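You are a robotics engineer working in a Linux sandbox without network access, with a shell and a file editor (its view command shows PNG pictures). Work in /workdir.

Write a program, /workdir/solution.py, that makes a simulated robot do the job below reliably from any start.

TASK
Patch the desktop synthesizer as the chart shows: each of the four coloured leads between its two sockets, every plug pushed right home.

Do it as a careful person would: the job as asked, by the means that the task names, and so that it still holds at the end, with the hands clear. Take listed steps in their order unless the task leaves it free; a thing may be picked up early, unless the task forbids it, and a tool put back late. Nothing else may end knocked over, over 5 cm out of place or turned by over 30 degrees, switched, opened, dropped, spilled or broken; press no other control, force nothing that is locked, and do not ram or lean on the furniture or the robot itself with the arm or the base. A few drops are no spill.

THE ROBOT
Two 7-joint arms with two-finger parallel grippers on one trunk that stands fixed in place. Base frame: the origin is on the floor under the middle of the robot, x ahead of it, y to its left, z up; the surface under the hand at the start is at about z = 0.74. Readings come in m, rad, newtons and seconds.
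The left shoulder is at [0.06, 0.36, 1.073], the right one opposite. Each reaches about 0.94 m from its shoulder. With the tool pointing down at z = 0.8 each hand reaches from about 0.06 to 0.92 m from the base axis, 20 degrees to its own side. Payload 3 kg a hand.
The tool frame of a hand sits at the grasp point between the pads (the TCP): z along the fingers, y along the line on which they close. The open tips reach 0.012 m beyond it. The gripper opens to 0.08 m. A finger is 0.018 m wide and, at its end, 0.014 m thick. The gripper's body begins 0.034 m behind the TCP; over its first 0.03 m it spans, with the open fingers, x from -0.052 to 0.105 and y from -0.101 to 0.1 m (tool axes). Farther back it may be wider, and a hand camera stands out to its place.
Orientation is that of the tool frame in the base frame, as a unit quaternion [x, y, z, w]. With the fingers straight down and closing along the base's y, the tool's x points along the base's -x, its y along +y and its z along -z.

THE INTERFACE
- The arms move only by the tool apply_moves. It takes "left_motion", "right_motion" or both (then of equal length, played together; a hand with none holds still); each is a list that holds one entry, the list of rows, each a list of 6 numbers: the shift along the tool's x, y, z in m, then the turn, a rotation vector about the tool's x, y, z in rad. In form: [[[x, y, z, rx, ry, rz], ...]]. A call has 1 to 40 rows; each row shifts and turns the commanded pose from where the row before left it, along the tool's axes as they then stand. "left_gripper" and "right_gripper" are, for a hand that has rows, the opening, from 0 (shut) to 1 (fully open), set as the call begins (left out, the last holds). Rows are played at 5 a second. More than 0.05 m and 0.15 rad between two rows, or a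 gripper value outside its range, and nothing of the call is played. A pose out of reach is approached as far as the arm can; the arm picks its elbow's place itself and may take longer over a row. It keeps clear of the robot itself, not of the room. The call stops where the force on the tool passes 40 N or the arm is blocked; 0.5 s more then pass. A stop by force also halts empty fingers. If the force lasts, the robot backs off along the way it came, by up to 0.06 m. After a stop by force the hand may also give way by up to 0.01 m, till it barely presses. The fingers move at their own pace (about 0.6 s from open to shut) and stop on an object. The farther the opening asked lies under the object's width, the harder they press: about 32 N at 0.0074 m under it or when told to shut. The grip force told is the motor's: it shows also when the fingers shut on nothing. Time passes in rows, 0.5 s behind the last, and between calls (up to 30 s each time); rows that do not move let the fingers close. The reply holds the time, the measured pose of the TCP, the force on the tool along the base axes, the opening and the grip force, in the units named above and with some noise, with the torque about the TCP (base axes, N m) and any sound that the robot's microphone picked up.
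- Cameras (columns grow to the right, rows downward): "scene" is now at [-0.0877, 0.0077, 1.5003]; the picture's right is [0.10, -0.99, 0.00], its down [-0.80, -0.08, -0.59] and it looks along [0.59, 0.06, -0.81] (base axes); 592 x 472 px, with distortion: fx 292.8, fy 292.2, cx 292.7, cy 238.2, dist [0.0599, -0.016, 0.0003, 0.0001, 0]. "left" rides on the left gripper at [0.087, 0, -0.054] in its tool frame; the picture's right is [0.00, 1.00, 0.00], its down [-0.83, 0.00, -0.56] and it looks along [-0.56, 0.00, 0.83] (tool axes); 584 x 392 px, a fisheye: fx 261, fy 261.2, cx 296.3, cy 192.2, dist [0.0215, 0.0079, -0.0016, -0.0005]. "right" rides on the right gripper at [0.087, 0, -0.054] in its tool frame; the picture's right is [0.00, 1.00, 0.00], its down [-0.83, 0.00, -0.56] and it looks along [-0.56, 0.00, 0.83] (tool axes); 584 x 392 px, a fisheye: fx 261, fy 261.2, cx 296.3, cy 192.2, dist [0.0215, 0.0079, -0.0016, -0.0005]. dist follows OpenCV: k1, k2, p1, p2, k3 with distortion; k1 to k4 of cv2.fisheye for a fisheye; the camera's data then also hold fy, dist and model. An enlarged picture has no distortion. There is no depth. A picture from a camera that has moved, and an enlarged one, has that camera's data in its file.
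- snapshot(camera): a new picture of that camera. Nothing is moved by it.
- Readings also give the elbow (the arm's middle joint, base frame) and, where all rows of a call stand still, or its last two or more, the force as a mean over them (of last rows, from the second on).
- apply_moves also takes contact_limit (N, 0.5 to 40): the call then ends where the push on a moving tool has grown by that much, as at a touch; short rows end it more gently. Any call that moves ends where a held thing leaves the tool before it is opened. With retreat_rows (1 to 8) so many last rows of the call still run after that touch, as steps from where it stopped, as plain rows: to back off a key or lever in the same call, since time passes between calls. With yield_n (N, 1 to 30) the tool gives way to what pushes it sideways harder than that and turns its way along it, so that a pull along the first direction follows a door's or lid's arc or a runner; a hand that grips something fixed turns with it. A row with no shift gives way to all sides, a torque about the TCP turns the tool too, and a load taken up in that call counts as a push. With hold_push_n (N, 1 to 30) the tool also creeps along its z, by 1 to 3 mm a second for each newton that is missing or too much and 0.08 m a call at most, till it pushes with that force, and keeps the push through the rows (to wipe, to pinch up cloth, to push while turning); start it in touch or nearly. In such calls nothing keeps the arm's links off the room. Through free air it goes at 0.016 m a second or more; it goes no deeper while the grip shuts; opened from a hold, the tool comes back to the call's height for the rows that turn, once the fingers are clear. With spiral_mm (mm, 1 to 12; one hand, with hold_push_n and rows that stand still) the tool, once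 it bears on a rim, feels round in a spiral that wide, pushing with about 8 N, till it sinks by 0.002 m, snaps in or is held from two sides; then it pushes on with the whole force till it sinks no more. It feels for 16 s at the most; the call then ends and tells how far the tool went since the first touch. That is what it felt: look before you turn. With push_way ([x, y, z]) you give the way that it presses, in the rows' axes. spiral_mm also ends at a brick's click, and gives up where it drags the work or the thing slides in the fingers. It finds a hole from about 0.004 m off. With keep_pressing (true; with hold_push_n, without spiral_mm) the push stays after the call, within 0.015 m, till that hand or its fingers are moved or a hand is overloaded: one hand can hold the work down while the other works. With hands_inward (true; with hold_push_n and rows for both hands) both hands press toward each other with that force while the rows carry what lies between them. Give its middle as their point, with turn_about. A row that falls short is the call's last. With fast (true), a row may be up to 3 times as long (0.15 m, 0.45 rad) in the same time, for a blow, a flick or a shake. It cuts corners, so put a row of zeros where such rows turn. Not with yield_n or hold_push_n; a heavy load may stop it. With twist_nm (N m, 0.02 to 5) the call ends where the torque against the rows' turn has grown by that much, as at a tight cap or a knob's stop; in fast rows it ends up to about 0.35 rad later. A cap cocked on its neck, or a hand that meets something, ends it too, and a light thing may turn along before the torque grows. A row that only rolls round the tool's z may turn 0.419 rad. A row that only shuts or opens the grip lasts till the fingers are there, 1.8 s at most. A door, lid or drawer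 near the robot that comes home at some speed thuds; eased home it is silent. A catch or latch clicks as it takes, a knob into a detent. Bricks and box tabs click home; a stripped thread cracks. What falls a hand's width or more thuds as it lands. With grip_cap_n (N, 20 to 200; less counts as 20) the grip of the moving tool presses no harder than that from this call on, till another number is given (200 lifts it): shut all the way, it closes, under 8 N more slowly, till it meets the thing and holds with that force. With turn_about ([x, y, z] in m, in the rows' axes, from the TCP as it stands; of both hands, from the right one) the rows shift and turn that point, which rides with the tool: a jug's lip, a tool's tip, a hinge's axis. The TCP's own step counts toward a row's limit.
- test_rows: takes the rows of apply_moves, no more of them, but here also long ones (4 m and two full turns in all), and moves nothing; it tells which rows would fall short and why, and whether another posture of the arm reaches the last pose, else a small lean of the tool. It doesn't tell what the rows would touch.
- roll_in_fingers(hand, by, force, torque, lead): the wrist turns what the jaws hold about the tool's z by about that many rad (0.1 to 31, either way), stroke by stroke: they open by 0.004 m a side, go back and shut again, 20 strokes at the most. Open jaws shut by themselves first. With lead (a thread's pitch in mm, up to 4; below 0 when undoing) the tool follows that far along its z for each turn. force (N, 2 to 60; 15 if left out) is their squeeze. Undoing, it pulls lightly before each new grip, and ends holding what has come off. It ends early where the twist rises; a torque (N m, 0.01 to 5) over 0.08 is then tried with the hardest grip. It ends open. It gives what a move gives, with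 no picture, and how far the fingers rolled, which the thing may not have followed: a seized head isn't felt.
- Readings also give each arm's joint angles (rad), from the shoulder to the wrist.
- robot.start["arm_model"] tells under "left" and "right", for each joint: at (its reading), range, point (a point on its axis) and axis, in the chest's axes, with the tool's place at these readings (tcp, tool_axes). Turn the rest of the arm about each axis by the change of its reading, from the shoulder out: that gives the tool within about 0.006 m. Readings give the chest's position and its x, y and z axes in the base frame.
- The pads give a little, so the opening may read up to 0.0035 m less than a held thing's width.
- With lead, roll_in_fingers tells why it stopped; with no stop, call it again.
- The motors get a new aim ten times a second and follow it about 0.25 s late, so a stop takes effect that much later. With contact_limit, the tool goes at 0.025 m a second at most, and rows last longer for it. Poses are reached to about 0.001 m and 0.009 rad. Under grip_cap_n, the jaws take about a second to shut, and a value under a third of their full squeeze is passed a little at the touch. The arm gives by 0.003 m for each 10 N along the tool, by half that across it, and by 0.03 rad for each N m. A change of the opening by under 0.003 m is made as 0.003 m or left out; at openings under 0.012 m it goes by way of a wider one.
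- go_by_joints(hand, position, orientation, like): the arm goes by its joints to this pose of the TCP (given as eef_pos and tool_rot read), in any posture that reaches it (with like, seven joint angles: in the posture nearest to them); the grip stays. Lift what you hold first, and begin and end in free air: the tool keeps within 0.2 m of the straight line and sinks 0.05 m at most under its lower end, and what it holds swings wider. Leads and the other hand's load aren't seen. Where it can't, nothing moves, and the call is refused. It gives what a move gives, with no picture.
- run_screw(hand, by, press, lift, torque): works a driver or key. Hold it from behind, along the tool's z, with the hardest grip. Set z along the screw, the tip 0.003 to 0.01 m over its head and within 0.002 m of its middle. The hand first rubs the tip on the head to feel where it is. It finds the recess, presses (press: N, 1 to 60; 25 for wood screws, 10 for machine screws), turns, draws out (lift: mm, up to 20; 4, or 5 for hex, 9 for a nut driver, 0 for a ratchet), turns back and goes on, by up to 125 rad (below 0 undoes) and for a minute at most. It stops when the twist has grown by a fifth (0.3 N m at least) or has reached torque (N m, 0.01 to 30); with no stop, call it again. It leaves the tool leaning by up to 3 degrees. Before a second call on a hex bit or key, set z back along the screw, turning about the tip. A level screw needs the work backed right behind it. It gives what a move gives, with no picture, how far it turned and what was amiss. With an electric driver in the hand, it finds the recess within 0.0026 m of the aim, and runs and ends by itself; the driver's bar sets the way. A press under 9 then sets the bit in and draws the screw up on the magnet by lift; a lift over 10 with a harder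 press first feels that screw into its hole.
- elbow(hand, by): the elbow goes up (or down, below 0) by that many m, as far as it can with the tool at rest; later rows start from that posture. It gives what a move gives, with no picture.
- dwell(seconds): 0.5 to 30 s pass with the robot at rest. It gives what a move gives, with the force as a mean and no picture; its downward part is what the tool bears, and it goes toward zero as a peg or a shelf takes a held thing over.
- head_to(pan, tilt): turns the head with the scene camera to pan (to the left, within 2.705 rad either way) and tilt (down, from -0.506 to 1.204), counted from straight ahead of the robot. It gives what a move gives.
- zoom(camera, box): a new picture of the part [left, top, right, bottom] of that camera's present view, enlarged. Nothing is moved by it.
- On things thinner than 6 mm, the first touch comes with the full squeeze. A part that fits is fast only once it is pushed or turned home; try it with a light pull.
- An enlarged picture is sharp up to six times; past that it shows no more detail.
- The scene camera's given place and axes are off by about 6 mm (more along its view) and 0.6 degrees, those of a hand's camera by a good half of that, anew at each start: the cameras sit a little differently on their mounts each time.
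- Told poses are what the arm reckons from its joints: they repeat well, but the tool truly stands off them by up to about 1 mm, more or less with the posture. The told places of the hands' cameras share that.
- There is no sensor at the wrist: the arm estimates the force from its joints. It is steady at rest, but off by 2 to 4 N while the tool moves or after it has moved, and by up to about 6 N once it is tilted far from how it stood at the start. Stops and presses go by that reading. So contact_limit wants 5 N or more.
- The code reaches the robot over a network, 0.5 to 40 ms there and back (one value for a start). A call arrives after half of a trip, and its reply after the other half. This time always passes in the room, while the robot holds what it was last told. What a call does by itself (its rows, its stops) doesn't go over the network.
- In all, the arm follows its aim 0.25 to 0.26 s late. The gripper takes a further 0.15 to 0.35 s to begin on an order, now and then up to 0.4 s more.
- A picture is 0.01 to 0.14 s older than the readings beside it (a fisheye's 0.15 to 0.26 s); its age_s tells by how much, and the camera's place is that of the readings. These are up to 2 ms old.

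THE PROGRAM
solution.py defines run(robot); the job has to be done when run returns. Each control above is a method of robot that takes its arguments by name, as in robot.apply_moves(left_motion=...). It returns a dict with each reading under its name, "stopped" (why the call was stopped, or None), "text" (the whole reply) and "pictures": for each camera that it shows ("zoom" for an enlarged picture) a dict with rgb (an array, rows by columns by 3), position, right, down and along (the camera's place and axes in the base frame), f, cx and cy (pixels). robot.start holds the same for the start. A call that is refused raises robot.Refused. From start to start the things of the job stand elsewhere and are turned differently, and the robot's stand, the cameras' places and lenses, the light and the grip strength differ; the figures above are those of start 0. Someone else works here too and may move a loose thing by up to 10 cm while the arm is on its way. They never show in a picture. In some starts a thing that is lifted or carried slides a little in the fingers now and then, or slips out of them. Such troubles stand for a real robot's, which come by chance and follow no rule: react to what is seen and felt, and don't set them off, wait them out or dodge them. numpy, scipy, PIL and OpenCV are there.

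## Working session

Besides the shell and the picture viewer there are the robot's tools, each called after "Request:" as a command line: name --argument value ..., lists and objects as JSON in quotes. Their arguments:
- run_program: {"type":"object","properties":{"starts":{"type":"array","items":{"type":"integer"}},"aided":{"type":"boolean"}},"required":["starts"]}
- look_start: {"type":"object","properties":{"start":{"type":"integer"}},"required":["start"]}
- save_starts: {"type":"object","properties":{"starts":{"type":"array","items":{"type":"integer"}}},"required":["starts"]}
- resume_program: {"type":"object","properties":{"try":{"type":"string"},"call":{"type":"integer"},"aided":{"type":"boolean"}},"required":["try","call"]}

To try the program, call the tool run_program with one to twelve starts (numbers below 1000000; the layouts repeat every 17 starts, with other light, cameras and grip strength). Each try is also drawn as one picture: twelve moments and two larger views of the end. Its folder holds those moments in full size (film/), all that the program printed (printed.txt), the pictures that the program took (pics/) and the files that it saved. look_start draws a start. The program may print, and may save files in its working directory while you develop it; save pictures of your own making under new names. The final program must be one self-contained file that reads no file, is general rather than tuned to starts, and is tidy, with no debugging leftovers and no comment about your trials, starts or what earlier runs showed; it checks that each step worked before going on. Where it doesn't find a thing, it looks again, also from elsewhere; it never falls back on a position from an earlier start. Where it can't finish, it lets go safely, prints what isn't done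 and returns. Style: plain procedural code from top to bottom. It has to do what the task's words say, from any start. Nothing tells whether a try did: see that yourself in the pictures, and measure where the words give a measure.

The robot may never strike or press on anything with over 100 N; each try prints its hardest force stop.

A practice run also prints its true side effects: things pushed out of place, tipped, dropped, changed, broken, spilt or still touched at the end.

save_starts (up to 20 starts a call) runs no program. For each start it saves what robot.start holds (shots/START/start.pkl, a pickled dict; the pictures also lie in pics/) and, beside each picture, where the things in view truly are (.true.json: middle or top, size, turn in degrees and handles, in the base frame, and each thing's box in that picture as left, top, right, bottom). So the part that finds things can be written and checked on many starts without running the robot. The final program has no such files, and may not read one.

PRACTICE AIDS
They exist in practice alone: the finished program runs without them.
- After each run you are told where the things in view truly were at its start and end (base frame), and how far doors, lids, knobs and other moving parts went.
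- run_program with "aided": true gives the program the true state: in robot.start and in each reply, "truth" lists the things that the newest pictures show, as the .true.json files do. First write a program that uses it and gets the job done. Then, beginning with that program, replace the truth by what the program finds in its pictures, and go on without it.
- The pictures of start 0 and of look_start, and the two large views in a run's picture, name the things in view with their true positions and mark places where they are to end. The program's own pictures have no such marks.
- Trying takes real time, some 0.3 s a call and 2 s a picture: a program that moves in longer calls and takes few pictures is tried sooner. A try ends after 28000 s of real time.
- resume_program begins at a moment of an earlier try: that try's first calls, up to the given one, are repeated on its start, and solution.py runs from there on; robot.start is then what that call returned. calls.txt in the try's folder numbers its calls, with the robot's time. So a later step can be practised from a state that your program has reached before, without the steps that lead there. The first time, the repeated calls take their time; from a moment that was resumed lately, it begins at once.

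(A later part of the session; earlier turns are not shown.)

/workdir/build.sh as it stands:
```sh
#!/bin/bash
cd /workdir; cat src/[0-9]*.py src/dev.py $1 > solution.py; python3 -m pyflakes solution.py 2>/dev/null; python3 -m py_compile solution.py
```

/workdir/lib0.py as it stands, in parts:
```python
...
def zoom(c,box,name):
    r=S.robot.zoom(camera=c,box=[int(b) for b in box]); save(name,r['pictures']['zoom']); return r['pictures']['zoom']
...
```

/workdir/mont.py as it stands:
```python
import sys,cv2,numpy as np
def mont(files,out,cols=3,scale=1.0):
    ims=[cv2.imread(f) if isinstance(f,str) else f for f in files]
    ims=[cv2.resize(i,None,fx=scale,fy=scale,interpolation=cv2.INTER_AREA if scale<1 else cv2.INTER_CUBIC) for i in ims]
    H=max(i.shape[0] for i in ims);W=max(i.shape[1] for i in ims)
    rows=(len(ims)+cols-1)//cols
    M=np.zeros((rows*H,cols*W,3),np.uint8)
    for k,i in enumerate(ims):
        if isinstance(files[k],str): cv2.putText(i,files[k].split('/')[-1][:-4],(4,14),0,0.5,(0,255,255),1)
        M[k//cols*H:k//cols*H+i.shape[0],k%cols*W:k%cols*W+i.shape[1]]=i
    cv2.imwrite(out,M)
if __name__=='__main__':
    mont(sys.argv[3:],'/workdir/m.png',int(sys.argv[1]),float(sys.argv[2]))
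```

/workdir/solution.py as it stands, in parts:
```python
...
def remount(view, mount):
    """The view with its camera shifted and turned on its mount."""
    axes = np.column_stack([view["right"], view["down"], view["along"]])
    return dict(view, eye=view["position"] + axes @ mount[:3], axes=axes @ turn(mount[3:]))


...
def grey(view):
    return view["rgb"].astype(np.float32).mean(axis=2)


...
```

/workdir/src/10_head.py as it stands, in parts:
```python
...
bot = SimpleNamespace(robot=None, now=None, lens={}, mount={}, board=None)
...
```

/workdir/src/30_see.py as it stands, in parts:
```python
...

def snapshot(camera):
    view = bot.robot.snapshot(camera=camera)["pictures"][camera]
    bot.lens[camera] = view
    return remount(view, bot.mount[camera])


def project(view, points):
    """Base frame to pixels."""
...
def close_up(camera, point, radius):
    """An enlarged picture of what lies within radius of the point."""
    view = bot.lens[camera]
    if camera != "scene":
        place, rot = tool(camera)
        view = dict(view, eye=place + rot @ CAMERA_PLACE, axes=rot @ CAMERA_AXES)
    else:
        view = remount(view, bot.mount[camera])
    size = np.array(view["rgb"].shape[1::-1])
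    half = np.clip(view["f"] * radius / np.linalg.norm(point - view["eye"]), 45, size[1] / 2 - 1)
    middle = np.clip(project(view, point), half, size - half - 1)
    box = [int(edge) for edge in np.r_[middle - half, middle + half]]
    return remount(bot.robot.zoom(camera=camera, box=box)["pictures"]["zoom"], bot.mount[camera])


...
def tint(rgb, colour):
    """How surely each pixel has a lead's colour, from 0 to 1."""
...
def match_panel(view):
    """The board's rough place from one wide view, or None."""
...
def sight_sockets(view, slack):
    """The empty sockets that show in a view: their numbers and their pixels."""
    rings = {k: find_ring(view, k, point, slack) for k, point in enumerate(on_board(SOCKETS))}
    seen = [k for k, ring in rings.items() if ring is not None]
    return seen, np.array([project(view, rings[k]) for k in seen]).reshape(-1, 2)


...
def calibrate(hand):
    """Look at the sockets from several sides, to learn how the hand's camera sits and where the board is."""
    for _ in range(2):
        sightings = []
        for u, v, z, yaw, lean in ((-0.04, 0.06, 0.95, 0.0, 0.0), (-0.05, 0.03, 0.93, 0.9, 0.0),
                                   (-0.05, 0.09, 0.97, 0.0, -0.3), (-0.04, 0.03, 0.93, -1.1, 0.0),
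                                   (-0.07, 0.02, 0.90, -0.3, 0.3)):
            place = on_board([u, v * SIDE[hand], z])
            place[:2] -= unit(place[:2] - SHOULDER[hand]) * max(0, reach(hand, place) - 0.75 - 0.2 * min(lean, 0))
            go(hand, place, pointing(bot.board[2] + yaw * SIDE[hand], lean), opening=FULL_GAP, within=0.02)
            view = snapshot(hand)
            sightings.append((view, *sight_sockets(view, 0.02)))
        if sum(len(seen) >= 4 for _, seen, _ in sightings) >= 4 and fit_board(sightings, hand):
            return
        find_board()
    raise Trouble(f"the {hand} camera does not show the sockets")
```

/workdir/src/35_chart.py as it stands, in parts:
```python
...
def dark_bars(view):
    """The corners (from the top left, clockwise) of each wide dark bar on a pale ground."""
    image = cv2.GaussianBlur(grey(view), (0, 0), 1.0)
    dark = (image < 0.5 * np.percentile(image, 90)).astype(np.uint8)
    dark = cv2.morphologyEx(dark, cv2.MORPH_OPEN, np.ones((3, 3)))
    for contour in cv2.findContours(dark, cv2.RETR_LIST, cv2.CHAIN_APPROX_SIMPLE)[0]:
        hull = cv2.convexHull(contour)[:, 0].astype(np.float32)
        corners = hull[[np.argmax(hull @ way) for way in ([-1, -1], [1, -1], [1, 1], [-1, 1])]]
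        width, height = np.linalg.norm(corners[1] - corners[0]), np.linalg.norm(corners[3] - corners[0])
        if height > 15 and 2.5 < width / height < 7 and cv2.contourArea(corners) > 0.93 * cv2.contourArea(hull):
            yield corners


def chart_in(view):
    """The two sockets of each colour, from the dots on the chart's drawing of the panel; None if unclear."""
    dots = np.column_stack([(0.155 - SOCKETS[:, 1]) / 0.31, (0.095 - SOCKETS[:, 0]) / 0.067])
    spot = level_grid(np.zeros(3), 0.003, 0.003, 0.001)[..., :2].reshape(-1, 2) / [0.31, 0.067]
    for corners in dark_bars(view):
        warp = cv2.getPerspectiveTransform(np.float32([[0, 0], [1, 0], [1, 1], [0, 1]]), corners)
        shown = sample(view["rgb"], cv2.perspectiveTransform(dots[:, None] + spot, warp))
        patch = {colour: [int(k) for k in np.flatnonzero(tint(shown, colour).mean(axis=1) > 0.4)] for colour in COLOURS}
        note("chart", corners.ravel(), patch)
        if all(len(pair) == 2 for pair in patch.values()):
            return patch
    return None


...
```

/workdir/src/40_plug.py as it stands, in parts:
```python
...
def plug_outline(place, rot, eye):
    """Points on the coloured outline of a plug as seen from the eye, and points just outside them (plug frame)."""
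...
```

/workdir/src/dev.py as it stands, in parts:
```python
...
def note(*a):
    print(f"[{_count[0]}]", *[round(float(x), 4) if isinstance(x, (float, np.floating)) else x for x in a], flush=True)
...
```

View /workdir/m.png

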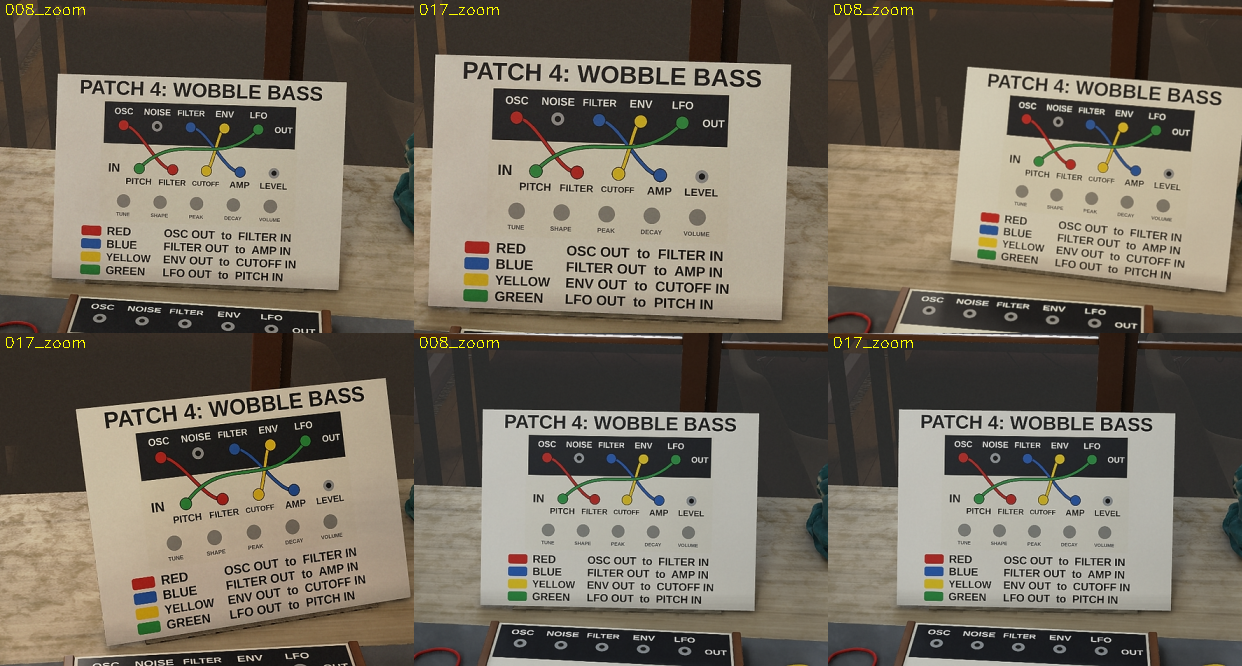

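```bash
cd /workdir; cat > off.py <<'E'
# offline helpers
import json,cv2,numpy as np,pickle,glob,os,sys
import solution as S
from solution import *
def load(p):
    p=p[:-4] if p.endswith('.png') else p
    j=json.load(open(p+'.json')); v={k:(np.array(x) if isinstance(x,list) else x) for k,x in j.items()}
    v['rgb']=cv2.imread(p+'.png')[...,::-1].copy()
    return remount(v,np.zeros(6))
def save(p,rgb): cv2.imwrite(p,np.ascontiguousarray(rgb[...,::-1]))
E
python3 - <<'E'
import re
s=open('/workdir/src/35_chart.py').read()
s=s.replace('''    image = cv2.GaussianBlur(grey(view), (0, 0), 1.0)
    dark = (image < 0.5 * np.percentile(image, 90)).astype(np.uint8)
    dark = cv2.morphologyEx(dark, cv2.MORPH_OPEN, np.ones((3, 3)))
''','''    image = cv2.GaussianBlur(view["rgb"], (0, 0), 1.0).max(axis=2)
    dark = (image < 0.42 * np.percentile(image, 90)).astype(np.uint8)
    dark = cv2.morphologyEx(dark, cv2.MORPH_CLOSE, np.ones((3, 3)))
    dark = cv2.morphologyEx(dark, cv2.MORPH_OPEN, np.ones((7, 7)))
''')
open('/workdir/src/35_chart.py','w').write(s)
E
./build.sh; cat > t.py <<'E'
from off import *
for f in sorted(glob.glob('runs/013_*/pics/*zoom.png')):
    v=load(f); print(f, end=' '); chart_in(v); print()
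E
python3 t.py | grep -v '^$'
```

```text
runs/013_start0/pics/008_zoom.png [0] chart [151. 146. 421. 154. 420. 211. 150. 203.] {'red': [0, 6], 'blue': [2, 8], 'yellow': [3, 7], 'green': [4, 5]}
runs/013_start0/pics/011_zoom.png [0] chart [  0. 417. 222. 451. 214. 475.   0. 475.] {'red': [], 'blue': [], 'yellow': [], 'green': []}
[0] chart [305. 145. 591. 171. 591. 238. 299. 208.] {'red': [0, 6], 'blue': [2, 8], 'yellow': [7], 'green': [5]}
runs/013_start0/pics/014_zoom.png [0] chart [265. 460. 322. 458. 324. 475. 269. 475.] {'red': [], 'blue': [], 'yellow': [], 'green': []}
runs/013_start0/pics/017_zoom.png [0] chart [114. 127. 448. 137. 446. 209. 113. 198.] {'red': [0, 6], 'blue': [2, 8], 'yellow': [3, 7], 'green': [4, 5]}
runs/013_start0/pics/020_zoom.png [0] chart [  0.   7. 591.   0. 591. 288.   0. 215.] {'red': [], 'blue': [], 'yellow': [], 'green': []}
runs/013_start1/pics/008_zoom.png [0] chart [463. 444. 591. 454. 591. 475. 463. 475.] {'red': [], 'blue': [], 'yellow': [], 'green': []}
[0] chart [261. 138. 521. 158. 517. 214. 257. 191.] {'red': [0, 6], 'blue': [2, 8], 'yellow': [3, 7], 'green': [4, 5]}
runs/013_start1/pics/011_zoom.png 
runs/013_start1/pics/014_zoom.png [0] chart [ 30. 434. 313. 429. 315. 475.   0. 475.] {'red': [], 'blue': [], 'yellow': [], 'green': []}
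[0] chart [143. 141. 367. 145. 366. 201. 166. 196.] {'red': [], 'blue': [7], 'yellow': [], 'green': []}
[0] chart [  0.   3. 591.   0. 591. 302.   0. 223.] {'red': [], 'blue': [], 'yellow': [], 'green': [5]}
runs/013_start1/pics/017_zoom.png [0] chart [459. 445. 591. 455. 591. 475. 459. 475.] {'red': [], 'blue': [], 'yellow': [], 'green': []}
[0] chart [257. 138. 517. 159. 512. 214. 252. 191.] {'red': [0, 6], 'blue': [2, 8], 'yellow': [3, 7], 'green': [4, 5]}
runs/013_start1/pics/020_zoom.png [0] chart [  0.   0. 591.   0. 591. 293.   0. 232.] {'red': [], 'blue': [], 'yellow': [], 'green': []}
runs/013_start2/pics/008_zoom.png [0] chart [204. 152. 470. 123. 476. 180. 211. 211.] {'red': [0, 6], 'blue': [2, 8], 'yellow': [3, 7], 'green': [4, 5]}
runs/013_start2/pics/011_zoom.png 
runs/013_start2/pics/014_zoom.png [0] chart [ 24. 165. 316. 116. 326. 178.  36. 231.] {'red': [0, 6], 'blue': [2, 8], 'yellow': [3, 7], 'green': [4, 5]}
runs/013_start2/pics/017_zoom.png [0] chart [515. 448. 591. 444. 591. 475. 521. 475.] {'red': [], 'blue': [], 'yellow': [], 'green': []}
[0] chart [195. 144. 485. 113. 491. 175. 202. 209.] {'red': [0, 6], 'blue': [2, 8], 'yellow': [3, 7], 'green': [4, 5]}
runs/013_start2/pics/020_zoom.png [0] chart [217. 355. 411. 345. 419. 375. 201. 386.] {'red': [], 'blue': [], 'yellow': [], 'green': []}
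[0] chart [236. 166. 337. 155. 341. 193. 240. 203.] {'red': [], 'blue': [4], 'yellow': [9], 'green': [6]}
runs/013_start3/pics/008_zoom.png [0] chart [165. 146. 423. 150. 422. 206. 164. 201.] {'red': [0, 6], 'blue': [2, 8], 'yellow': [3, 7], 'green': [4, 5]}
runs/013_start3/pics/011_zoom.png [0] chart [336. 157. 572. 174. 568. 230. 364. 214.] {'red': [], 'blue': [], 'yellow': [], 'green': []}
[0] chart [  0.   0. 591.   0. 591. 136.   0. 236.] {'red': [], 'blue': [], 'yellow': [], 'green': []}
runs/013_start3/pics/014_zoom.png [0] chart [ 18. 159. 280. 147. 283. 202.  21. 215.] {'red': [0, 6], 'blue': [2, 8], 'yellow': [3, 7], 'green': [4, 5]}
runs/013_start3/pics/017_zoom.png [0] chart [168. 147. 426. 150. 426. 205. 167. 201.] {'red': [0, 6], 'blue': [2, 8], 'yellow': [3, 7], 'green': [4, 5]}
runs/013_start3/pics/020_zoom.png [0] chart [  0.   0. 591.   0. 591. 286.   0. 216.] {'red': [], 'blue': [], 'yellow': [], 'green': []}
```

```bash
cd /workdir; python3 - <<'E'
s=open('/workdir/src/30_see.py').read()
s=s.replace('''            view = snapshot(hand)
            sightings.append((view, *sight_sockets(view, 0.02)))
''','''            view = snapshot(hand)
            if not sightings:
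                closer = match_panel(view)
                bot.board = bot.board if closer is None else np.r_[closer[:3], bot.board[3]]
            sightings.append((view, *sight_sockets(view, 0.015)))
''')
open('/workdir/src/30_see.py','w').write(s)
s=open('/workdir/src/35_chart.py').read()
s=s.replace('''        note("chart", corners.ravel(), patch)
        if all(len(pair) == 2 for pair in patch.values()):''','''        if all(len(pair) == 2 and pair[0] < 5 <= pair[1] for pair in patch.values()):''')
open('/workdir/src/35_chart.py','w').write(s)
E
./build.sh
```

```text
(no output)
```

Request:
run_program --starts '[0,1,2,3]' --aided true

```text
start 0: the program ran to its end; ended at 69 s after 50 calls; force stops 0; side effects: none; picture: runs/014_start0/film.png
truly, at the start (base frame, m): red angled lead middle [0.734, 0.341, 0.766]; red angled plug middle [0.623, 0.365, 0.779], turned -90.0 degrees; red angled plug middle [0.624, 0.317, 0.779], turned -90.0 degrees; blue angled lead middle [0.734, 0.438, 0.766]; blue angled plug middle [0.623, 0.461, 0.779], turned -90.0 degrees; blue angled plug middle [0.623, 0.413, 0.779], turned -90.0 degrees; yellow angled lead middle [0.737, -0.157, 0.766]; yellow angled plug middle [0.626, -0.133, 0.779], turned -90.0 degrees; yellow angled plug middle [0.626, -0.181, 0.779], turned -90.0 degrees; green angled lead middle [0.738, -0.253, 0.766]; green angled plug middle [0.627, -0.229, 0.779], turned -90.0 degrees; green angled plug middle [0.627, -0.277, 0.779], turned -90.0 degrees; desktop synthesizer middle [0.723, 0.092, 0.782], turned -90.0 degrees; patching board middle [0.713, 0.092, 0.762], turned -90.0 degrees
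truly, at the end (base frame, m): red angled lead middle [0.734, 0.341, 0.766]; red angled plug middle [0.623, 0.365, 0.779], turned -90.0 degrees; red angled plug middle [0.624, 0.317, 0.779], turned -90.0 degrees; blue angled lead middle [0.734, 0.438, 0.766]; blue angled plug middle [0.623, 0.461, 0.779], turned -90.0 degrees; blue angled plug middle [0.623, 0.413, 0.779], turned -90.0 degrees; yellow angled lead middle [0.737, -0.157, 0.766]; yellow angled plug middle [0.626, -0.133, 0.779], turned -90.0 degrees; yellow angled plug middle [0.626, -0.181, 0.779], turned -90.0 degrees; green angled lead middle [0.738, -0.253, 0.766]; green angled plug middle [0.627, -0.229, 0.779], turned -90.0 degrees; green angled plug middle [0.627, -0.277, 0.779], turned -90.0 degrees
[4] match_panel (0.914138913154602, array([0.7253, 0.0965, 0.0175, 0.    ]))
[7] {'red': [0, 6], 'blue': [2, 8], 'yellow': [3, 7], 'green': [4, 5]}
[9] match_panel (0.885529100894928, array([0.7255, 0.0875, 0.0175, 0.    ]))
[17] fit_board left [10, 10, 8, 10, 10] [ 0.7228  0.0904 -0.0105 -0.0032  0.0039 -0.0013  0.0041 -0.0029 -0.0082  0.0164] 2.8154 16.9923
[20] match_panel (0.9143663644790649, array([0.724, 0.096, 0.   , 0.   ]))
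[22] match_panel (0.8862693905830383, array([0.724, 0.087, 0.   , 0.   ]))
[30] fit_board left [10, 10, 8, 10, 10] [ 0.7236  0.0899  0.0023  0.0021  0.0025  0.0041  0.      0.0056 -0.0019  0.0042] 1.1115 17.1745
[32] plug red [ 0.0009  0.0001 -0.0031] 0.0062 0.9633
[34] plug blue [ 0.0035  0.0007 -0.0052] 0.0115 0.697
[37] match_panel (0.8996261954307556, array([0.7255, 0.0875, 0.0175, 0.    ]))
[45] fit_board right [10, 10, 8, 10, 9] [ 0.7232  0.0933 -0.0005 -0.0001  0.0068  0.0001  0.0002  0.0058 -0.0039  0.0049] 1.1076 8.8477
[47] plug yellow [ 0.0026  0.0001 -0.0015] -0.0026 0.9815
[49] plug green [ 0.0078 -0.0007 -0.0051] -0.0069 0.732
[50] real time 69.9521

start 1: the program crashed; ended at 12 s after 19 calls; force stops 0; side effects: none; picture: runs/014_start1/film.png
truly, at the start (base frame, m): red angled lead middle [0.734, 0.372, 0.766]; red angled plug middle [0.624, 0.397, 0.779], turned -90.0 degrees; red angled plug middle [0.623, 0.349, 0.779], turned -90.0 degrees; blue angled lead middle [0.735, 0.468, 0.766]; blue angled plug middle [0.624, 0.493, 0.779], turned -90.0 degrees; blue angled plug middle [0.624, 0.445, 0.779], turned -90.0 degrees; yellow angled lead middle [0.731, -0.126, 0.766]; yellow angled plug middle [0.62, -0.101, 0.779], turned -90.0 degrees; yellow angled plug middle [0.619, -0.149, 0.779], turned -90.0 degrees; green angled lead middle [0.73, -0.222, 0.766]; green angled plug middle [0.619, -0.197, 0.779], turned -90.0 degrees; green angled plug middle [0.619, -0.245, 0.779], turned -90.0 degrees; desktop synthesizer middle [0.72, 0.123, 0.782], turned -90.0 degrees; patching board middle [0.71, 0.123, 0.762], turned -90.0 degrees
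truly, at the end (base frame, m): red angled lead middle [0.734, 0.372, 0.766]; red angled plug middle [0.624, 0.397, 0.779], turned -90.0 degrees; red angled plug middle [0.623, 0.349, 0.779], turned -90.0 degrees; blue angled lead middle [0.735, 0.468, 0.766]; blue angled plug middle [0.624, 0.493, 0.779], turned -90.0 degrees; blue angled plug middle [0.624, 0.445, 0.779], turned -90.0 degrees; yellow angled lead middle [0.731, -0.126, 0.766]; yellow angled plug middle [0.62, -0.101, 0.779], turned -90.0 degrees; yellow angled plug middle [0.619, -0.149, 0.779], turned -90.0 degrees; green angled lead middle [0.73, -0.222, 0.766]; green angled plug middle [0.619, -0.197, 0.779], turned -90.0 degrees; green angled plug middle [0.619, -0.245, 0.779], turned -90.0 degrees
[4] match_panel (0.9120672941207886, array([0.733, 0.129, 0.   , 0.   ]))
[19] real time 16.7472
Traceback (most recent call last):
  File "solution.py", line 500, in run
    _run(_Rec(robot))
    ~~~~^^^^^^^^^^^^^
  File "solution.py", line 454, in run
    note(read_chart())
         ~~~~~~~~~~^^
  File "solution.py", line 374, in read_chart
    raise Trouble("the chart cannot be read")
<run_path>.Trouble: the chart cannot be read

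start 2: the program ran to its end; ended at 67 s after 50 calls; force stops 0; side effects: none; picture: runs/014_start2/film.png
truly, at the start (base frame, m): red angled lead middle [0.736, 0.144, 0.766]; red angled plug middle [0.625, 0.169, 0.779], turned -91.0 degrees; red angled plug middle [0.625, 0.121, 0.779], turned -90.0 degrees; blue angled lead middle [0.737, 0.24, 0.766]; blue angled plug middle [0.626, 0.265, 0.779], turned -90.0 degrees; blue angled plug middle [0.625, 0.217, 0.779], turned -90.0 degrees; yellow angled lead middle [0.732, -0.354, 0.766]; yellow angled plug middle [0.621, -0.329, 0.779], turned -91.0 degrees; yellow angled plug middle [0.62, -0.377, 0.779], turned -90.0 degrees; green angled lead middle [0.731, -0.45, 0.766]; green angled plug middle [0.62, -0.425, 0.779], turned -91.0 degrees; green angled plug middle [0.62, -0.473, 0.779], turned -90.0 degrees; desktop synthesizer middle [0.721, -0.105, 0.782], turned -90.0 degrees; patching board middle [0.711, -0.105, 0.762], turned -90.0 degrees
truly, at the end (base frame, m): red angled lead middle [0.736, 0.144, 0.766]; red angled plug middle [0.625, 0.169, 0.779], turned -91.0 degrees; red angled plug middle [0.625, 0.121, 0.779], turned -90.0 degrees; blue angled lead middle [0.737, 0.24, 0.766]; blue angled plug middle [0.626, 0.265, 0.779], turned -90.0 degrees; blue angled plug middle [0.625, 0.217, 0.779], turned -90.0 degrees; yellow angled lead middle [0.732, -0.354, 0.766]; yellow angled plug middle [0.621, -0.329, 0.779], turned -91.0 degrees; yellow angled plug middle [0.62, -0.377, 0.779], turned -90.0 degrees; green angled lead middle [0.731, -0.45, 0.766]; green angled plug middle [0.62, -0.425, 0.779], turned -91.0 degrees; green angled plug middle [0.62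, -0.473, 0.779], turned -90.0 degrees; order slip middle [0.82, 0.63, 0.88], its own corners [[0.715, 0.704, 0.88], [0.715, 0.556, 0.88], [0.925, 0.556, 0.88], [0.925, 0.704, 0.88]], 99% lying open
[4] match_panel (0.8422768115997314, array([ 0.7355, -0.1003, -0.0349,  0.    ]))
[7] {'red': [0, 6], 'blue': [2, 8], 'yellow': [3, 7], 'green': [4, 5]}
[9] match_panel (0.8818508982658386, array([ 0.727, -0.105,  0.   ,  0.   ]))
[17] fit_board left [10, 10, 9, 10, 9] [ 0.7214 -0.1069 -0.0175  0.0024 -0.0009 -0.0006 -0.0086  0.0044 -0.009   0.0107] 1.4182 18.5383
[19] plug red [ 0.0011 -0.001  -0.0025] -0.0105 0.9352
[21] plug blue [ 0.0027  0.0013 -0.0034] -0.0052 0.7879
[24] match_panel (0.8585485816001892, array([ 0.721, -0.105,  0.   ,  0.   ]))
[32] fit_board right [10, 10, 8, 10, 10] [ 0.7217 -0.1055 -0.0197  0.0009  0.0036  0.0024 -0.0007 -0.0018 -0.0125  0.0058] 3.4151 21.767
[35] match_panel (0.841070830821991, array([ 0.7355, -0.1003, -0.0349,  0.    ]))
[37] match_panel (0.859764575958252, array([ 0.7191, -0.1084, -0.0175,  0.    ]))
[45] fit_board right [10, 10, 8, 10, 10] [ 0.7214 -0.105  -0.0223 -0.002   0.0029  0.0013  0.0013  0.0022 -0.0066  0.012 ] 1.1301 24.9742
[47] plug yellow [ 0.0016 -0.0008 -0.0027] -0.0155 0.9626
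[49] plug green [ 0.0092 -0.0049 -0.0046] -0.0343 0.8144
[50] real time 68.5466

start 3: the program ran to its end; ended at 67 s after 50 calls; force stops 0; side effects: none; picture: runs/014_start3/film.png
truly, at the start (base frame, m): red angled lead middle [0.743, 0.313, 0.766]; red angled plug middle [0.632, 0.338, 0.779], turned -90.0 degrees; red angled plug middle [0.632, 0.29, 0.779], turned -90.0 degrees; blue angled lead middle [0.744, 0.41, 0.766]; blue angled plug middle [0.633, 0.434, 0.779], turned -90.0 degrees; blue angled plug middle [0.632, 0.386, 0.779], turned -90.0 degrees; yellow angled lead middle [0.741, -0.185, 0.766]; yellow angled plug middle [0.63, -0.16, 0.779], turned -90.0 degrees; yellow angled plug middle [0.63, -0.208, 0.779], turned -90.0 degrees; green angled lead middle [0.741, -0.281, 0.766]; green angled plug middle [0.63, -0.256, 0.779], turned -90.0 degrees; green angled plug middle [0.63, -0.304, 0.779], turned -90.0 degrees; desktop synthesizer middle [0.73, 0.065, 0.782], turned -90.0 degrees; patching board middle [0.72, 0.065, 0.762], turned -90.0 degrees
truly, at the end (base frame, m): red angled lead middle [0.743, 0.313, 0.766]; red angled plug middle [0.632, 0.338, 0.779], turned -90.0 degrees; red angled plug middle [0.632, 0.29, 0.779], turned -90.0 degrees; blue angled lead middle [0.744, 0.41, 0.766]; blue angled plug middle [0.633, 0.434, 0.779], turned -90.0 degrees; blue angled plug middle [0.632, 0.386, 0.779], turned -90.0 degrees; yellow angled lead middle [0.741, -0.185, 0.766]; yellow angled plug middle [0.63, -0.16, 0.779], turned -90.0 degrees; yellow angled plug middle [0.63, -0.208, 0.779], turned -90.0 degrees; green angled lead middle [0.741, -0.281, 0.766]; green angled plug middle [0.63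, -0.256, 0.779], turned -90.0 degrees; green angled plug middle [0.63, -0.304, 0.779], turned -90.0 degrees
[4] match_panel (0.9152384400367737, array([0.751, 0.069, 0.   , 0.   ]))
[7] {'red': [0, 6], 'blue': [2, 8], 'yellow': [3, 7], 'green': [4, 5]}
[9] match_panel (0.8885070085525513, array([0.733, 0.063, 0.   , 0.   ]))
[17] fit_board left [10, 10, 9, 10, 10] [ 0.7306  0.0647  0.0026 -0.0004 -0.0003 -0.0012 -0.0045  0.0006  0.0053 -0.0039] 1.6339 11.7802
[19] plug red [ 0.0029 -0.0003 -0.0032] 0.0028 0.8785
[21] plug blue [ 0.0038  0.     -0.0031] 0.0118 0.866
[24] match_panel (0.8830388784408569, array([ 0.7341,  0.0624, -0.0175,  0.    ]))
[32] fit_board right [10, 10, 8, 10, 10] [ 0.729   0.0652  0.0013  0.0019 -0.002   0.0019 -0.0052  0.0077  0.0113 -0.0026] 2.5021 18.3358
[35] match_panel (0.9036929607391357, array([0.751, 0.069, 0.   , 0.   ]))
[37] match_panel (0.8893312811851501, array([0.736, 0.066, 0.   , 0.   ]))
[45] fit_board right [10, 10, 8, 10, 10] [ 0.7284  0.0638  0.003   0.0018 -0.0006 -0.0005 -0.0058  0.0009 -0.0018 -0.0073] 2.4982 23.8093
[47] plug yellow [-0.0003  0.0034 -0.0038] 0.007 0.9725
[49] plug green [-0.0009  0.002  -0.0046] -0.0026 0.8889
[50] real time 67.3635
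```

```bash
cd /workdir; cat > t.py <<'E'
from off import *
for f in sorted(glob.glob('runs/014_start1/pics/*zoom.png'))+sorted(glob.glob('runs/013_start1/pics/008*zoom.png')):
    v=load(f); print(f, [c.ravel() for c in dark_bars(v)], chart_in(v))
v=load('runs/014_start1/pics/008_zoom.png')
image = cv2.GaussianBlur(v["rgb"], (0, 0), 1.0).max(axis=2)
dark = (image < 0.42 * np.percentile(image, 90)).astype(np.uint8)
d2 = cv2.morphologyEx(dark, cv2.MORPH_CLOSE, np.ones((3, 3)))
d2 = cv2.morphologyEx(d2, cv2.MORPH_OPEN, np.ones((7, 7)))
save('m.png',np.hstack([v['rgb'],np.dstack([dark*255]*3),np.dstack([d2*255]*3)]))
E
python3 t.py; grep -h "age_s" runs/014_start0/pics/01*left.json | cut -c1-400 | head -3; sed -n 8,18p runs/014_start0/trace.txt | cut -c1-200
```

```text
runs/014_start1/pics/008_zoom.png [array([461., 445., 591., 455., 591., 475., 461., 475.], dtype=float32)] None
runs/014_start1/pics/011_zoom.png [] None
runs/014_start1/pics/014_zoom.png [array([333., 430., 559., 427., 575., 475., 335., 475.], dtype=float32), array([146., 141., 370., 145., 369., 200., 168., 196.], dtype=float32), array([  0.,   3., 591.,   0., 591., 302.,   0., 223.], dtype=float32)] None
runs/014_start1/pics/017_zoom.png [array([459., 445., 591., 454., 591., 475., 458., 475.], dtype=float32)] None
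runs/014_start1/pics/020_zoom.png [array([  0.,   2., 591.,   0., 591., 294.,   0., 236.], dtype=float32)] None
runs/013_start1/pics/008_zoom.png [array([463., 444., 591., 454., 591., 475., 463., 475.], dtype=float32), array([261., 138., 521., 158., 517., 214., 257., 191.], dtype=float32)] {'red': [0, 6], 'blue': [2, 8], 'yellow': [3, 7], 'green': [4, 5]}
{"position": [0.5982, 0.1524, 1.0027], "right": [-0.0203, 0.9998, 0.0035], "down": [0.8261, 0.0148, 0.5633], "along": [0.5631, 0.0143, -0.8263], "f": 261.0, "cx": 296.3, "cy": 192.2, "fy": 261.2, "dist": [0.0215, 0.0079, -0.0016, -0.0005], "model": "fisheye", "age_s": 0.231}
{"position": [0.6223, 0.0465, 0.9831], "right": [-0.7956, 0.6058, -0.0056], "down": [0.499, 0.6605, 0.5611], "along": [0.3436, 0.4436, -0.8277], "f": 261.0, "cx": 296.3, "cy": 192.2, "fy": 261.2, "dist": [0.0215, 0.0079, -0.0016, -0.0005], "model": "fisheye", "age_s": 0.231}
{"position": [0.6073, 0.1744, 1.0462], "right": [-0.0128, 0.9999, 0.0048], "down": [0.9556, 0.0108, 0.2945], "along": [0.2944, 0.0083, -0.9556], "f": 261.0, "cx": 296.3, "cy": 192.2, "fy": 261.2, "dist": [0.0215, 0.0079, -0.0016, -0.0005], "model": "fisheye", "age_s": 0.205}
8 left n=11 {'left_gripper': 1.0} -> t=10.0 [0.6847, 0.1557, 0.9498] F=[2.0, -1.4, 0.6] gap=0.0801 q=[0.222, 0.457, 0.108, 1.759, -0.063, 0.93, 0.375]  
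9 snapshot
10 left n=8 {'left_gripper': 1.0} -> t=13.2 [0.6748, 0.1163, 0.9299] F=[1.8, -2.1, 0.3] gap=0.0801 q=[0.394, 0.49, -0.021, 1.759, 0.017, 0.888, 1.286]  
11 snapshot
12 left n=8 {'left_gripper': 1.0} -> t=15.6 [0.6743, 0.1769, 0.97] F=[1.7, 0.9, 1.2] gap=0.0801 q=[0.169, 0.559, 0.126, 1.497, 0.016, 1.375, 0.291]  
13 snapshot
14 left n=10 {'left_gripper': 1.0} -> t=18.2 [0.6847, 0.1162, 0.9298] F=[1.7, 0.0, 1.2] gap=0.0801 q=[0.119, 0.539, 0.291, 1.705, -0.18, 0.925, -0.604]  
15 snapshot
16 left n=8 {'left_gripper': 1.0} -> t=20.4 [0.6552, 0.1066, 0.9004] F=[2.8, -0.1, 1.8] gap=0.0801 q=[0.312, 0.422, 0.087, 2.066, -0.18, 0.365, 0.262]  
17 snapshot
18 left n=13 {} -> t=24.5 [0.4991, 0.4494, 1.0498] F=[0.9, -2.1, -0.4] gap=0.0801 q=[-0.063, -0.279, -0.133, 2.431, -0.042, 0.979, -0.171]  
```

View /workdir/m.png

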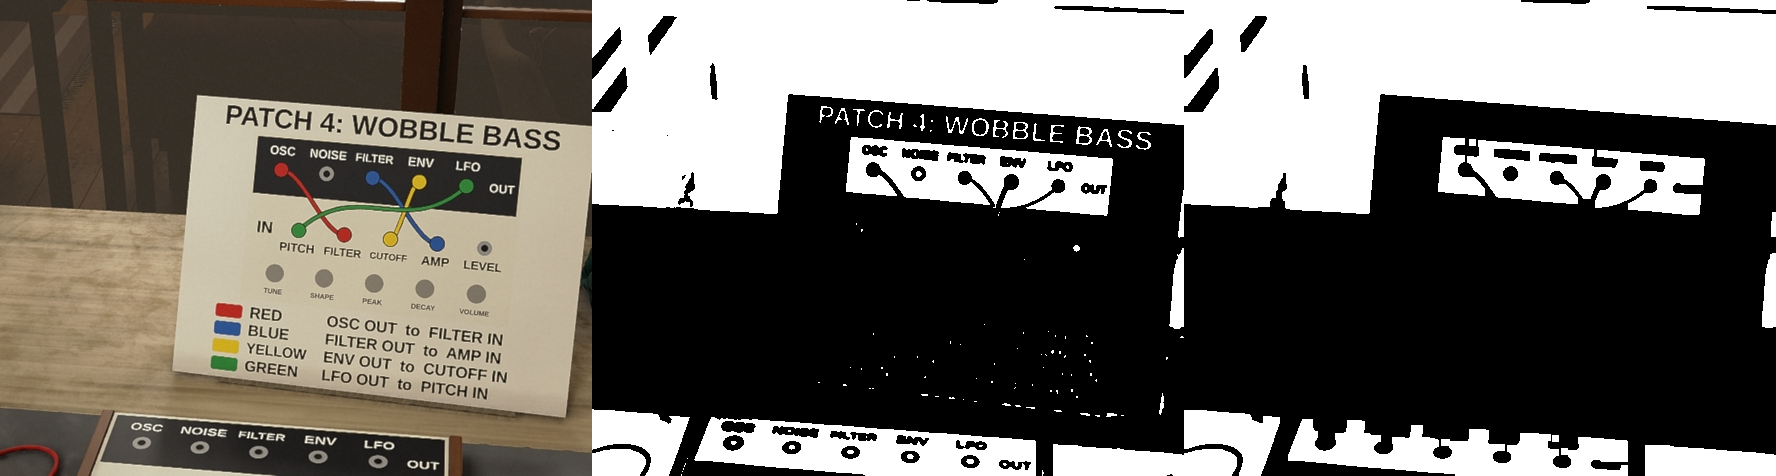

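```bash
cd /workdir; python3 - <<'E'
s=open('/workdir/src/35_chart.py').read()
a=s.index('    dark = cv2.morphologyEx(dark, cv2.MORPH_CLOSE'); b=s.index('        corners = hull')
s=s[:a]+'''    for contour in cv2.findContours(dark, cv2.RETR_LIST, cv2.CHAIN_APPROX_SIMPLE)[0]:
        if cv2.contourArea(contour) < 1000:
            continue
        solid = cv2.drawContours(np.zeros_like(dark), [contour], -1, 1, cv2.FILLED)
        inside = cv2.findNonZero(cv2.morphologyEx(solid, cv2.MORPH_OPEN, np.ones((5, 5))))
        if inside is None:
            continue
        hull = cv2.convexHull(inside)[:, 0].astype(np.float32)
'''+s[b:]
open('/workdir/src/35_chart.py','w').write(s)
s=open('/workdir/src/30_see.py').read()
s=s.replace('''def snapshot(camera):
''','''def settle():
    """Pictures lag behind the readings, so the arms must have stood still for a moment."""
    bot.now = bot.robot.dwell(seconds=0.6)


def snapshot(camera):
    settle()
''').replace('''    """An enlarged picture of what lies within radius of the point."""
''','''    """An enlarged picture of what lies within radius of the point."""
    settle()
''')
open('/workdir/src/30_see.py','w').write(s)
E
./build.sh; cat > t.py <<'E'
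from off import *
for f in sorted(glob.glob('runs/01[34]_*/pics/0[01]*zoom.png')):
    v=load(f); print(f[5:], chart_in(v)==dict(red=[0,6],blue=[2,8],yellow=[3,7],green=[4,5]), chart_in(v) is None)
E
python3 t.py
```

```text
013_start0/pics/008_zoom.png True False
013_start0/pics/011_zoom.png False True
013_start0/pics/014_zoom.png False True
013_start0/pics/017_zoom.png True False
013_start1/pics/008_zoom.png True False
013_start1/pics/011_zoom.png False True
013_start1/pics/014_zoom.png True False
013_start1/pics/017_zoom.png True False
013_start2/pics/008_zoom.png True False
013_start2/pics/011_zoom.png False True
013_start2/pics/014_zoom.png True False
013_start2/pics/017_zoom.png True False
013_start3/pics/008_zoom.png True False
013_start3/pics/011_zoom.png True False
013_start3/pics/014_zoom.png True False
013_start3/pics/017_zoom.png True False
014_start0/pics/008_zoom.png True False
014_start1/pics/008_zoom.png True False
014_start1/pics/011_zoom.png False True
014_start1/pics/014_zoom.png True False
014_start1/pics/017_zoom.png True False
014_start2/pics/008_zoom.png True False
014_start3/pics/008_zoom.png True False
```

Request:
run_program --starts '[0,1,3]' --aided true

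```text
start 0: the program ran to its end; ended at 66 s after 54 calls; force stops 0; side effects: none; picture: runs/015_start0/film.png
truly, at the start (base frame, m): red angled lead middle [0.734, 0.341, 0.766]; red angled plug middle [0.623, 0.365, 0.779], turned -90.0 degrees; red angled plug middle [0.624, 0.317, 0.779], turned -90.0 degrees; blue angled lead middle [0.734, 0.438, 0.766]; blue angled plug middle [0.623, 0.461, 0.779], turned -90.0 degrees; blue angled plug middle [0.623, 0.413, 0.779], turned -90.0 degrees; yellow angled lead middle [0.737, -0.157, 0.766]; yellow angled plug middle [0.626, -0.133, 0.779], turned -90.0 degrees; yellow angled plug middle [0.626, -0.181, 0.779], turned -90.0 degrees; green angled lead middle [0.738, -0.253, 0.766]; green angled plug middle [0.627, -0.229, 0.779], turned -90.0 degrees; green angled plug middle [0.627, -0.277, 0.779], turned -90.0 degrees; desktop synthesizer middle [0.723, 0.092, 0.782], turned -90.0 degrees; patching board middle [0.713, 0.092, 0.762], turned -90.0 degrees
truly, at the end (base frame, m): red angled lead middle [0.734, 0.341, 0.766]; red angled plug middle [0.623, 0.365, 0.779], turned -90.0 degrees; red angled plug middle [0.624, 0.317, 0.779], turned -90.0 degrees; blue angled lead middle [0.734, 0.438, 0.766]; blue angled plug middle [0.623, 0.461, 0.779], turned -90.0 degrees; blue angled plug middle [0.623, 0.413, 0.779], turned -90.0 degrees; yellow angled lead middle [0.737, -0.157, 0.766]; yellow angled plug middle [0.626, -0.133, 0.779], turned -90.0 degrees; yellow angled plug middle [0.626, -0.181, 0.779], turned -90.0 degrees; green angled lead middle [0.738, -0.253, 0.766]; green angled plug middle [0.627, -0.229, 0.779], turned -90.0 degrees; green angled plug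 middle [0.627, -0.277, 0.779], turned -90.0 degrees
[5] match_panel (0.9120728373527527, array([0.7253, 0.0965, 0.0175, 0.    ]))
[10] {'red': [0, 6], 'blue': [2, 8], 'yellow': [3, 7], 'green': [4, 5]}
[13] match_panel (0.8897051215171814, array([0.721, 0.087, 0.   , 0.   ]))
[25] fit_board left [10, 10, 8, 10, 10] [ 0.7235  0.0909  0.007  -0.0003  0.003   0.0025  0.0021  0.0032 -0.0001 -0.0013] 0.4146 1.6432
[28] plug red [ 0.0026  0.0006 -0.0035] 0.0101 0.9439
[31] plug blue [ 0.0065  0.0006 -0.0053] 0.0186 0.6869
[35] match_panel (0.908800482749939, array([0.724, 0.087, 0.   , 0.   ]))
[47] fit_board right [10, 10, 8, 10, 7] [ 0.7225  0.0932  0.01    0.0011  0.0051  0.0008 -0.0007  0.0048  0.0024 -0.0036] 0.532 2.656
[50] plug yellow [ 0.0006  0.0006 -0.0029] 0.0099 0.9626
[53] plug green [ 0.0032  0.0005 -0.0053] 0.0073 0.798
[54] real time 56.6339

start 1: the program ran to its end; ended at 93 s after 73 calls; force stops 0; side effects: none; picture: runs/015_start1/film.png
truly, at the start (base frame, m): red angled lead middle [0.734, 0.372, 0.766]; red angled plug middle [0.624, 0.397, 0.779], turned -90.0 degrees; red angled plug middle [0.623, 0.349, 0.779], turned -90.0 degrees; blue angled lead middle [0.735, 0.468, 0.766]; blue angled plug middle [0.624, 0.493, 0.779], turned -90.0 degrees; blue angled plug middle [0.624, 0.445, 0.779], turned -90.0 degrees; yellow angled lead middle [0.731, -0.126, 0.766]; yellow angled plug middle [0.62, -0.101, 0.779], turned -90.0 degrees; yellow angled plug middle [0.619, -0.149, 0.779], turned -90.0 degrees; green angled lead middle [0.73, -0.222, 0.766]; green angled plug middle [0.619, -0.197, 0.779], turned -90.0 degrees; green angled plug middle [0.619, -0.245, 0.779], turned -90.0 degrees; desktop synthesizer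 middle [0.72, 0.123, 0.782], turned -90.0 degrees; patching board middle [0.71, 0.123, 0.762], turned -90.0 degrees
truly, at the end (base frame, m): red angled lead middle [0.734, 0.372, 0.766]; red angled plug middle [0.624, 0.397, 0.779], turned -90.0 degrees; red angled plug middle [0.623, 0.349, 0.779], turned -90.0 degrees; blue angled lead middle [0.735, 0.468, 0.766]; blue angled plug middle [0.624, 0.493, 0.779], turned -90.0 degrees; blue angled plug middle [0.624, 0.445, 0.779], turned -90.0 degrees; yellow angled lead middle [0.731, -0.126, 0.766]; yellow angled plug middle [0.62, -0.101, 0.779], turned -90.0 degrees; yellow angled plug middle [0.619, -0.149, 0.779], turned -90.0 degrees; green angled lead middle [0.73, -0.222, 0.766]; green angled plug middle [0.619, -0.197, 0.779], turned -90.0 degrees; green angled plug middle [0.619, -0.245, 0.779], turned -90.0 degrees
[5] match_panel (0.9097241163253784, array([0.733, 0.129, 0.   , 0.   ]))
[10] {'red': [0, 6], 'blue': [2, 8], 'yellow': [3, 7], 'green': [4, 5]}
[13] match_panel (0.9006812572479248, array([ 0.4571, -0.3067, -0.5236,  0.    ]))
[29] match_panel (0.9066228866577148, array([0.733, 0.129, 0.   , 0.   ]))
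[32] match_panel (0.8788114190101624, array([ 0.7171,  0.1227, -0.0175,  0.    ]))
[44] fit_board left [10, 10, 8, 10, 9] [ 0.7184  0.1232 -0.0066 -0.0003 -0.0001  0.0012  0.0028 -0.0003  0.004  -0.0065] 0.5006 2.5645
[47] plug red [ 0.0022  0.0006 -0.0031] -0.0058 0.9623
[50] plug blue [ 0.006   0.0008 -0.005 ] 0.0017 0.7041
[54] match_panel (0.7653347849845886, array([ 0.7231,  0.1196, -0.0175,  0.    ]))
[66] fit_board right [10, 10, 8, 10, 9] [ 0.7205  0.1238 -0.0087  0.0006  0.     -0.0018 -0.0172 -0.0012 -0.0022  0.0061] 0.5004 2.4341
[69] plug yellow [ 0.0016  0.0004 -0.0026] -0.0063 0.9907
[72] plug green [ 0.005   0.0008 -0.0048] -0.0131 0.8557
[73] real time 77.9512

start 3: the program ran to its end; ended at 67 s after 54 calls; force stops 0; side effects: none; picture: runs/015_start3/film.png
truly, at the start (base frame, m): red angled lead middle [0.743, 0.313, 0.766]; red angled plug middle [0.632, 0.338, 0.779], turned -90.0 degrees; red angled plug middle [0.632, 0.29, 0.779], turned -90.0 degrees; blue angled lead middle [0.744, 0.41, 0.766]; blue angled plug middle [0.633, 0.434, 0.779], turned -90.0 degrees; blue angled plug middle [0.632, 0.386, 0.779], turned -90.0 degrees; yellow angled lead middle [0.741, -0.185, 0.766]; yellow angled plug middle [0.63, -0.16, 0.779], turned -90.0 degrees; yellow angled plug middle [0.63, -0.208, 0.779], turned -90.0 degrees; green angled lead middle [0.741, -0.281, 0.766]; green angled plug middle [0.63, -0.256, 0.779], turned -90.0 degrees; green angled plug middle [0.63, -0.304, 0.779], turned -90.0 degrees; desktop synthesizer middle [0.73, 0.065, 0.782], turned -90.0 degrees; patching board middle [0.72, 0.065, 0.762], turned -90.0 degrees
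truly, at the end (base frame, m): red angled lead middle [0.743, 0.313, 0.766]; red angled plug middle [0.632, 0.338, 0.779], turned -90.0 degrees; red angled plug middle [0.632, 0.29, 0.779], turned -90.0 degrees; blue angled lead middle [0.744, 0.41, 0.766]; blue angled plug middle [0.633, 0.434, 0.779], turned -90.0 degrees; blue angled plug middle [0.632, 0.386, 0.779], turned -90.0 degrees; yellow angled lead middle [0.741, -0.185, 0.766]; yellow angled plug middle [0.63, -0.16, 0.779], turned -90.0 degrees; yellow angled plug middle [0.63, -0.208, 0.779], turned -90.0 degrees; green angled lead middle [0.741, -0.281, 0.766]; green angled plug middle [0.63, -0.256, 0.779], turned -90.0 degrees; green angled plug middle [0.63, -0.304, 0.779], turned -90.0 degrees
[5] match_panel (0.9150332808494568, array([0.751, 0.069, 0.   , 0.   ]))
[10] {'red': [0, 6], 'blue': [2, 8], 'yellow': [3, 7], 'green': [4, 5]}
[13] match_panel (0.8866283297538757, array([0.733, 0.063, 0.   , 0.   ]))
[25] fit_board left [10, 10, 9, 10, 10] [ 0.7301  0.064  -0.0026 -0.0008 -0.0001 -0.0014 -0.004  -0.0006  0.0019  0.001 ] 0.5213 2.1715
[28] plug red [ 0.0028  0.0005 -0.0035] -0.0028 0.8879
[31] plug blue [ 0.0033  0.0005 -0.0027] 0.0055 0.866
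[35] match_panel (0.88381427526474, array([ 0.7311,  0.0625, -0.0175,  0.    ]))
[47] fit_board right [10, 10, 8, 10, 10] [ 0.7292  0.0646 -0.0024  0.0015 -0.0008  0.0022 -0.0046  0.0099  0.0041 -0.0019] 0.5226 2.474
[50] plug yellow [ 0.0023  0.0007 -0.0044] -0.0017 0.9722
[53] plug green [ 0.0029  0.0008 -0.0036] -0.0027 0.8878
[54] real time 55.7864
```

```bash
cd /workdir; cat > t.py <<'E'
from off import *
from mont import mont
ims=[]
for f in sorted(glob.glob('runs/015_start[03]/k*plug.pkl')):
    (view,colour,p,r),truth=pickle.load(open(f,'rb'))
    im=view['rgb'].copy()
    pts,_=plug_outline(p,r,view['eye'])
    for q in project(view,pts@r.T+p): cv2.circle(im,tuple(int(x) for x in q),1,(255,255,255),-1)
    m=(tint(view['rgb'],colour)*255).astype(np.uint8)
    ims.append(im[...,::-1].copy()); 
    if len(ims)<9: ims.append(np.dstack([m]*3))
mont(ims,'m.png',4,0.75)
print([t for t in truth if 'plug' in t['name']][:1])
E
python3 t.py
```

```text
[{'name': 'red angled plug', 'centre': [0.632, 0.338, 0.779], 'size': [0.016, 0.039, 0.048], 'yaw': -90.0, 'tilt': 0, 'foot_top_z': [0.755, 0.803]}]
```

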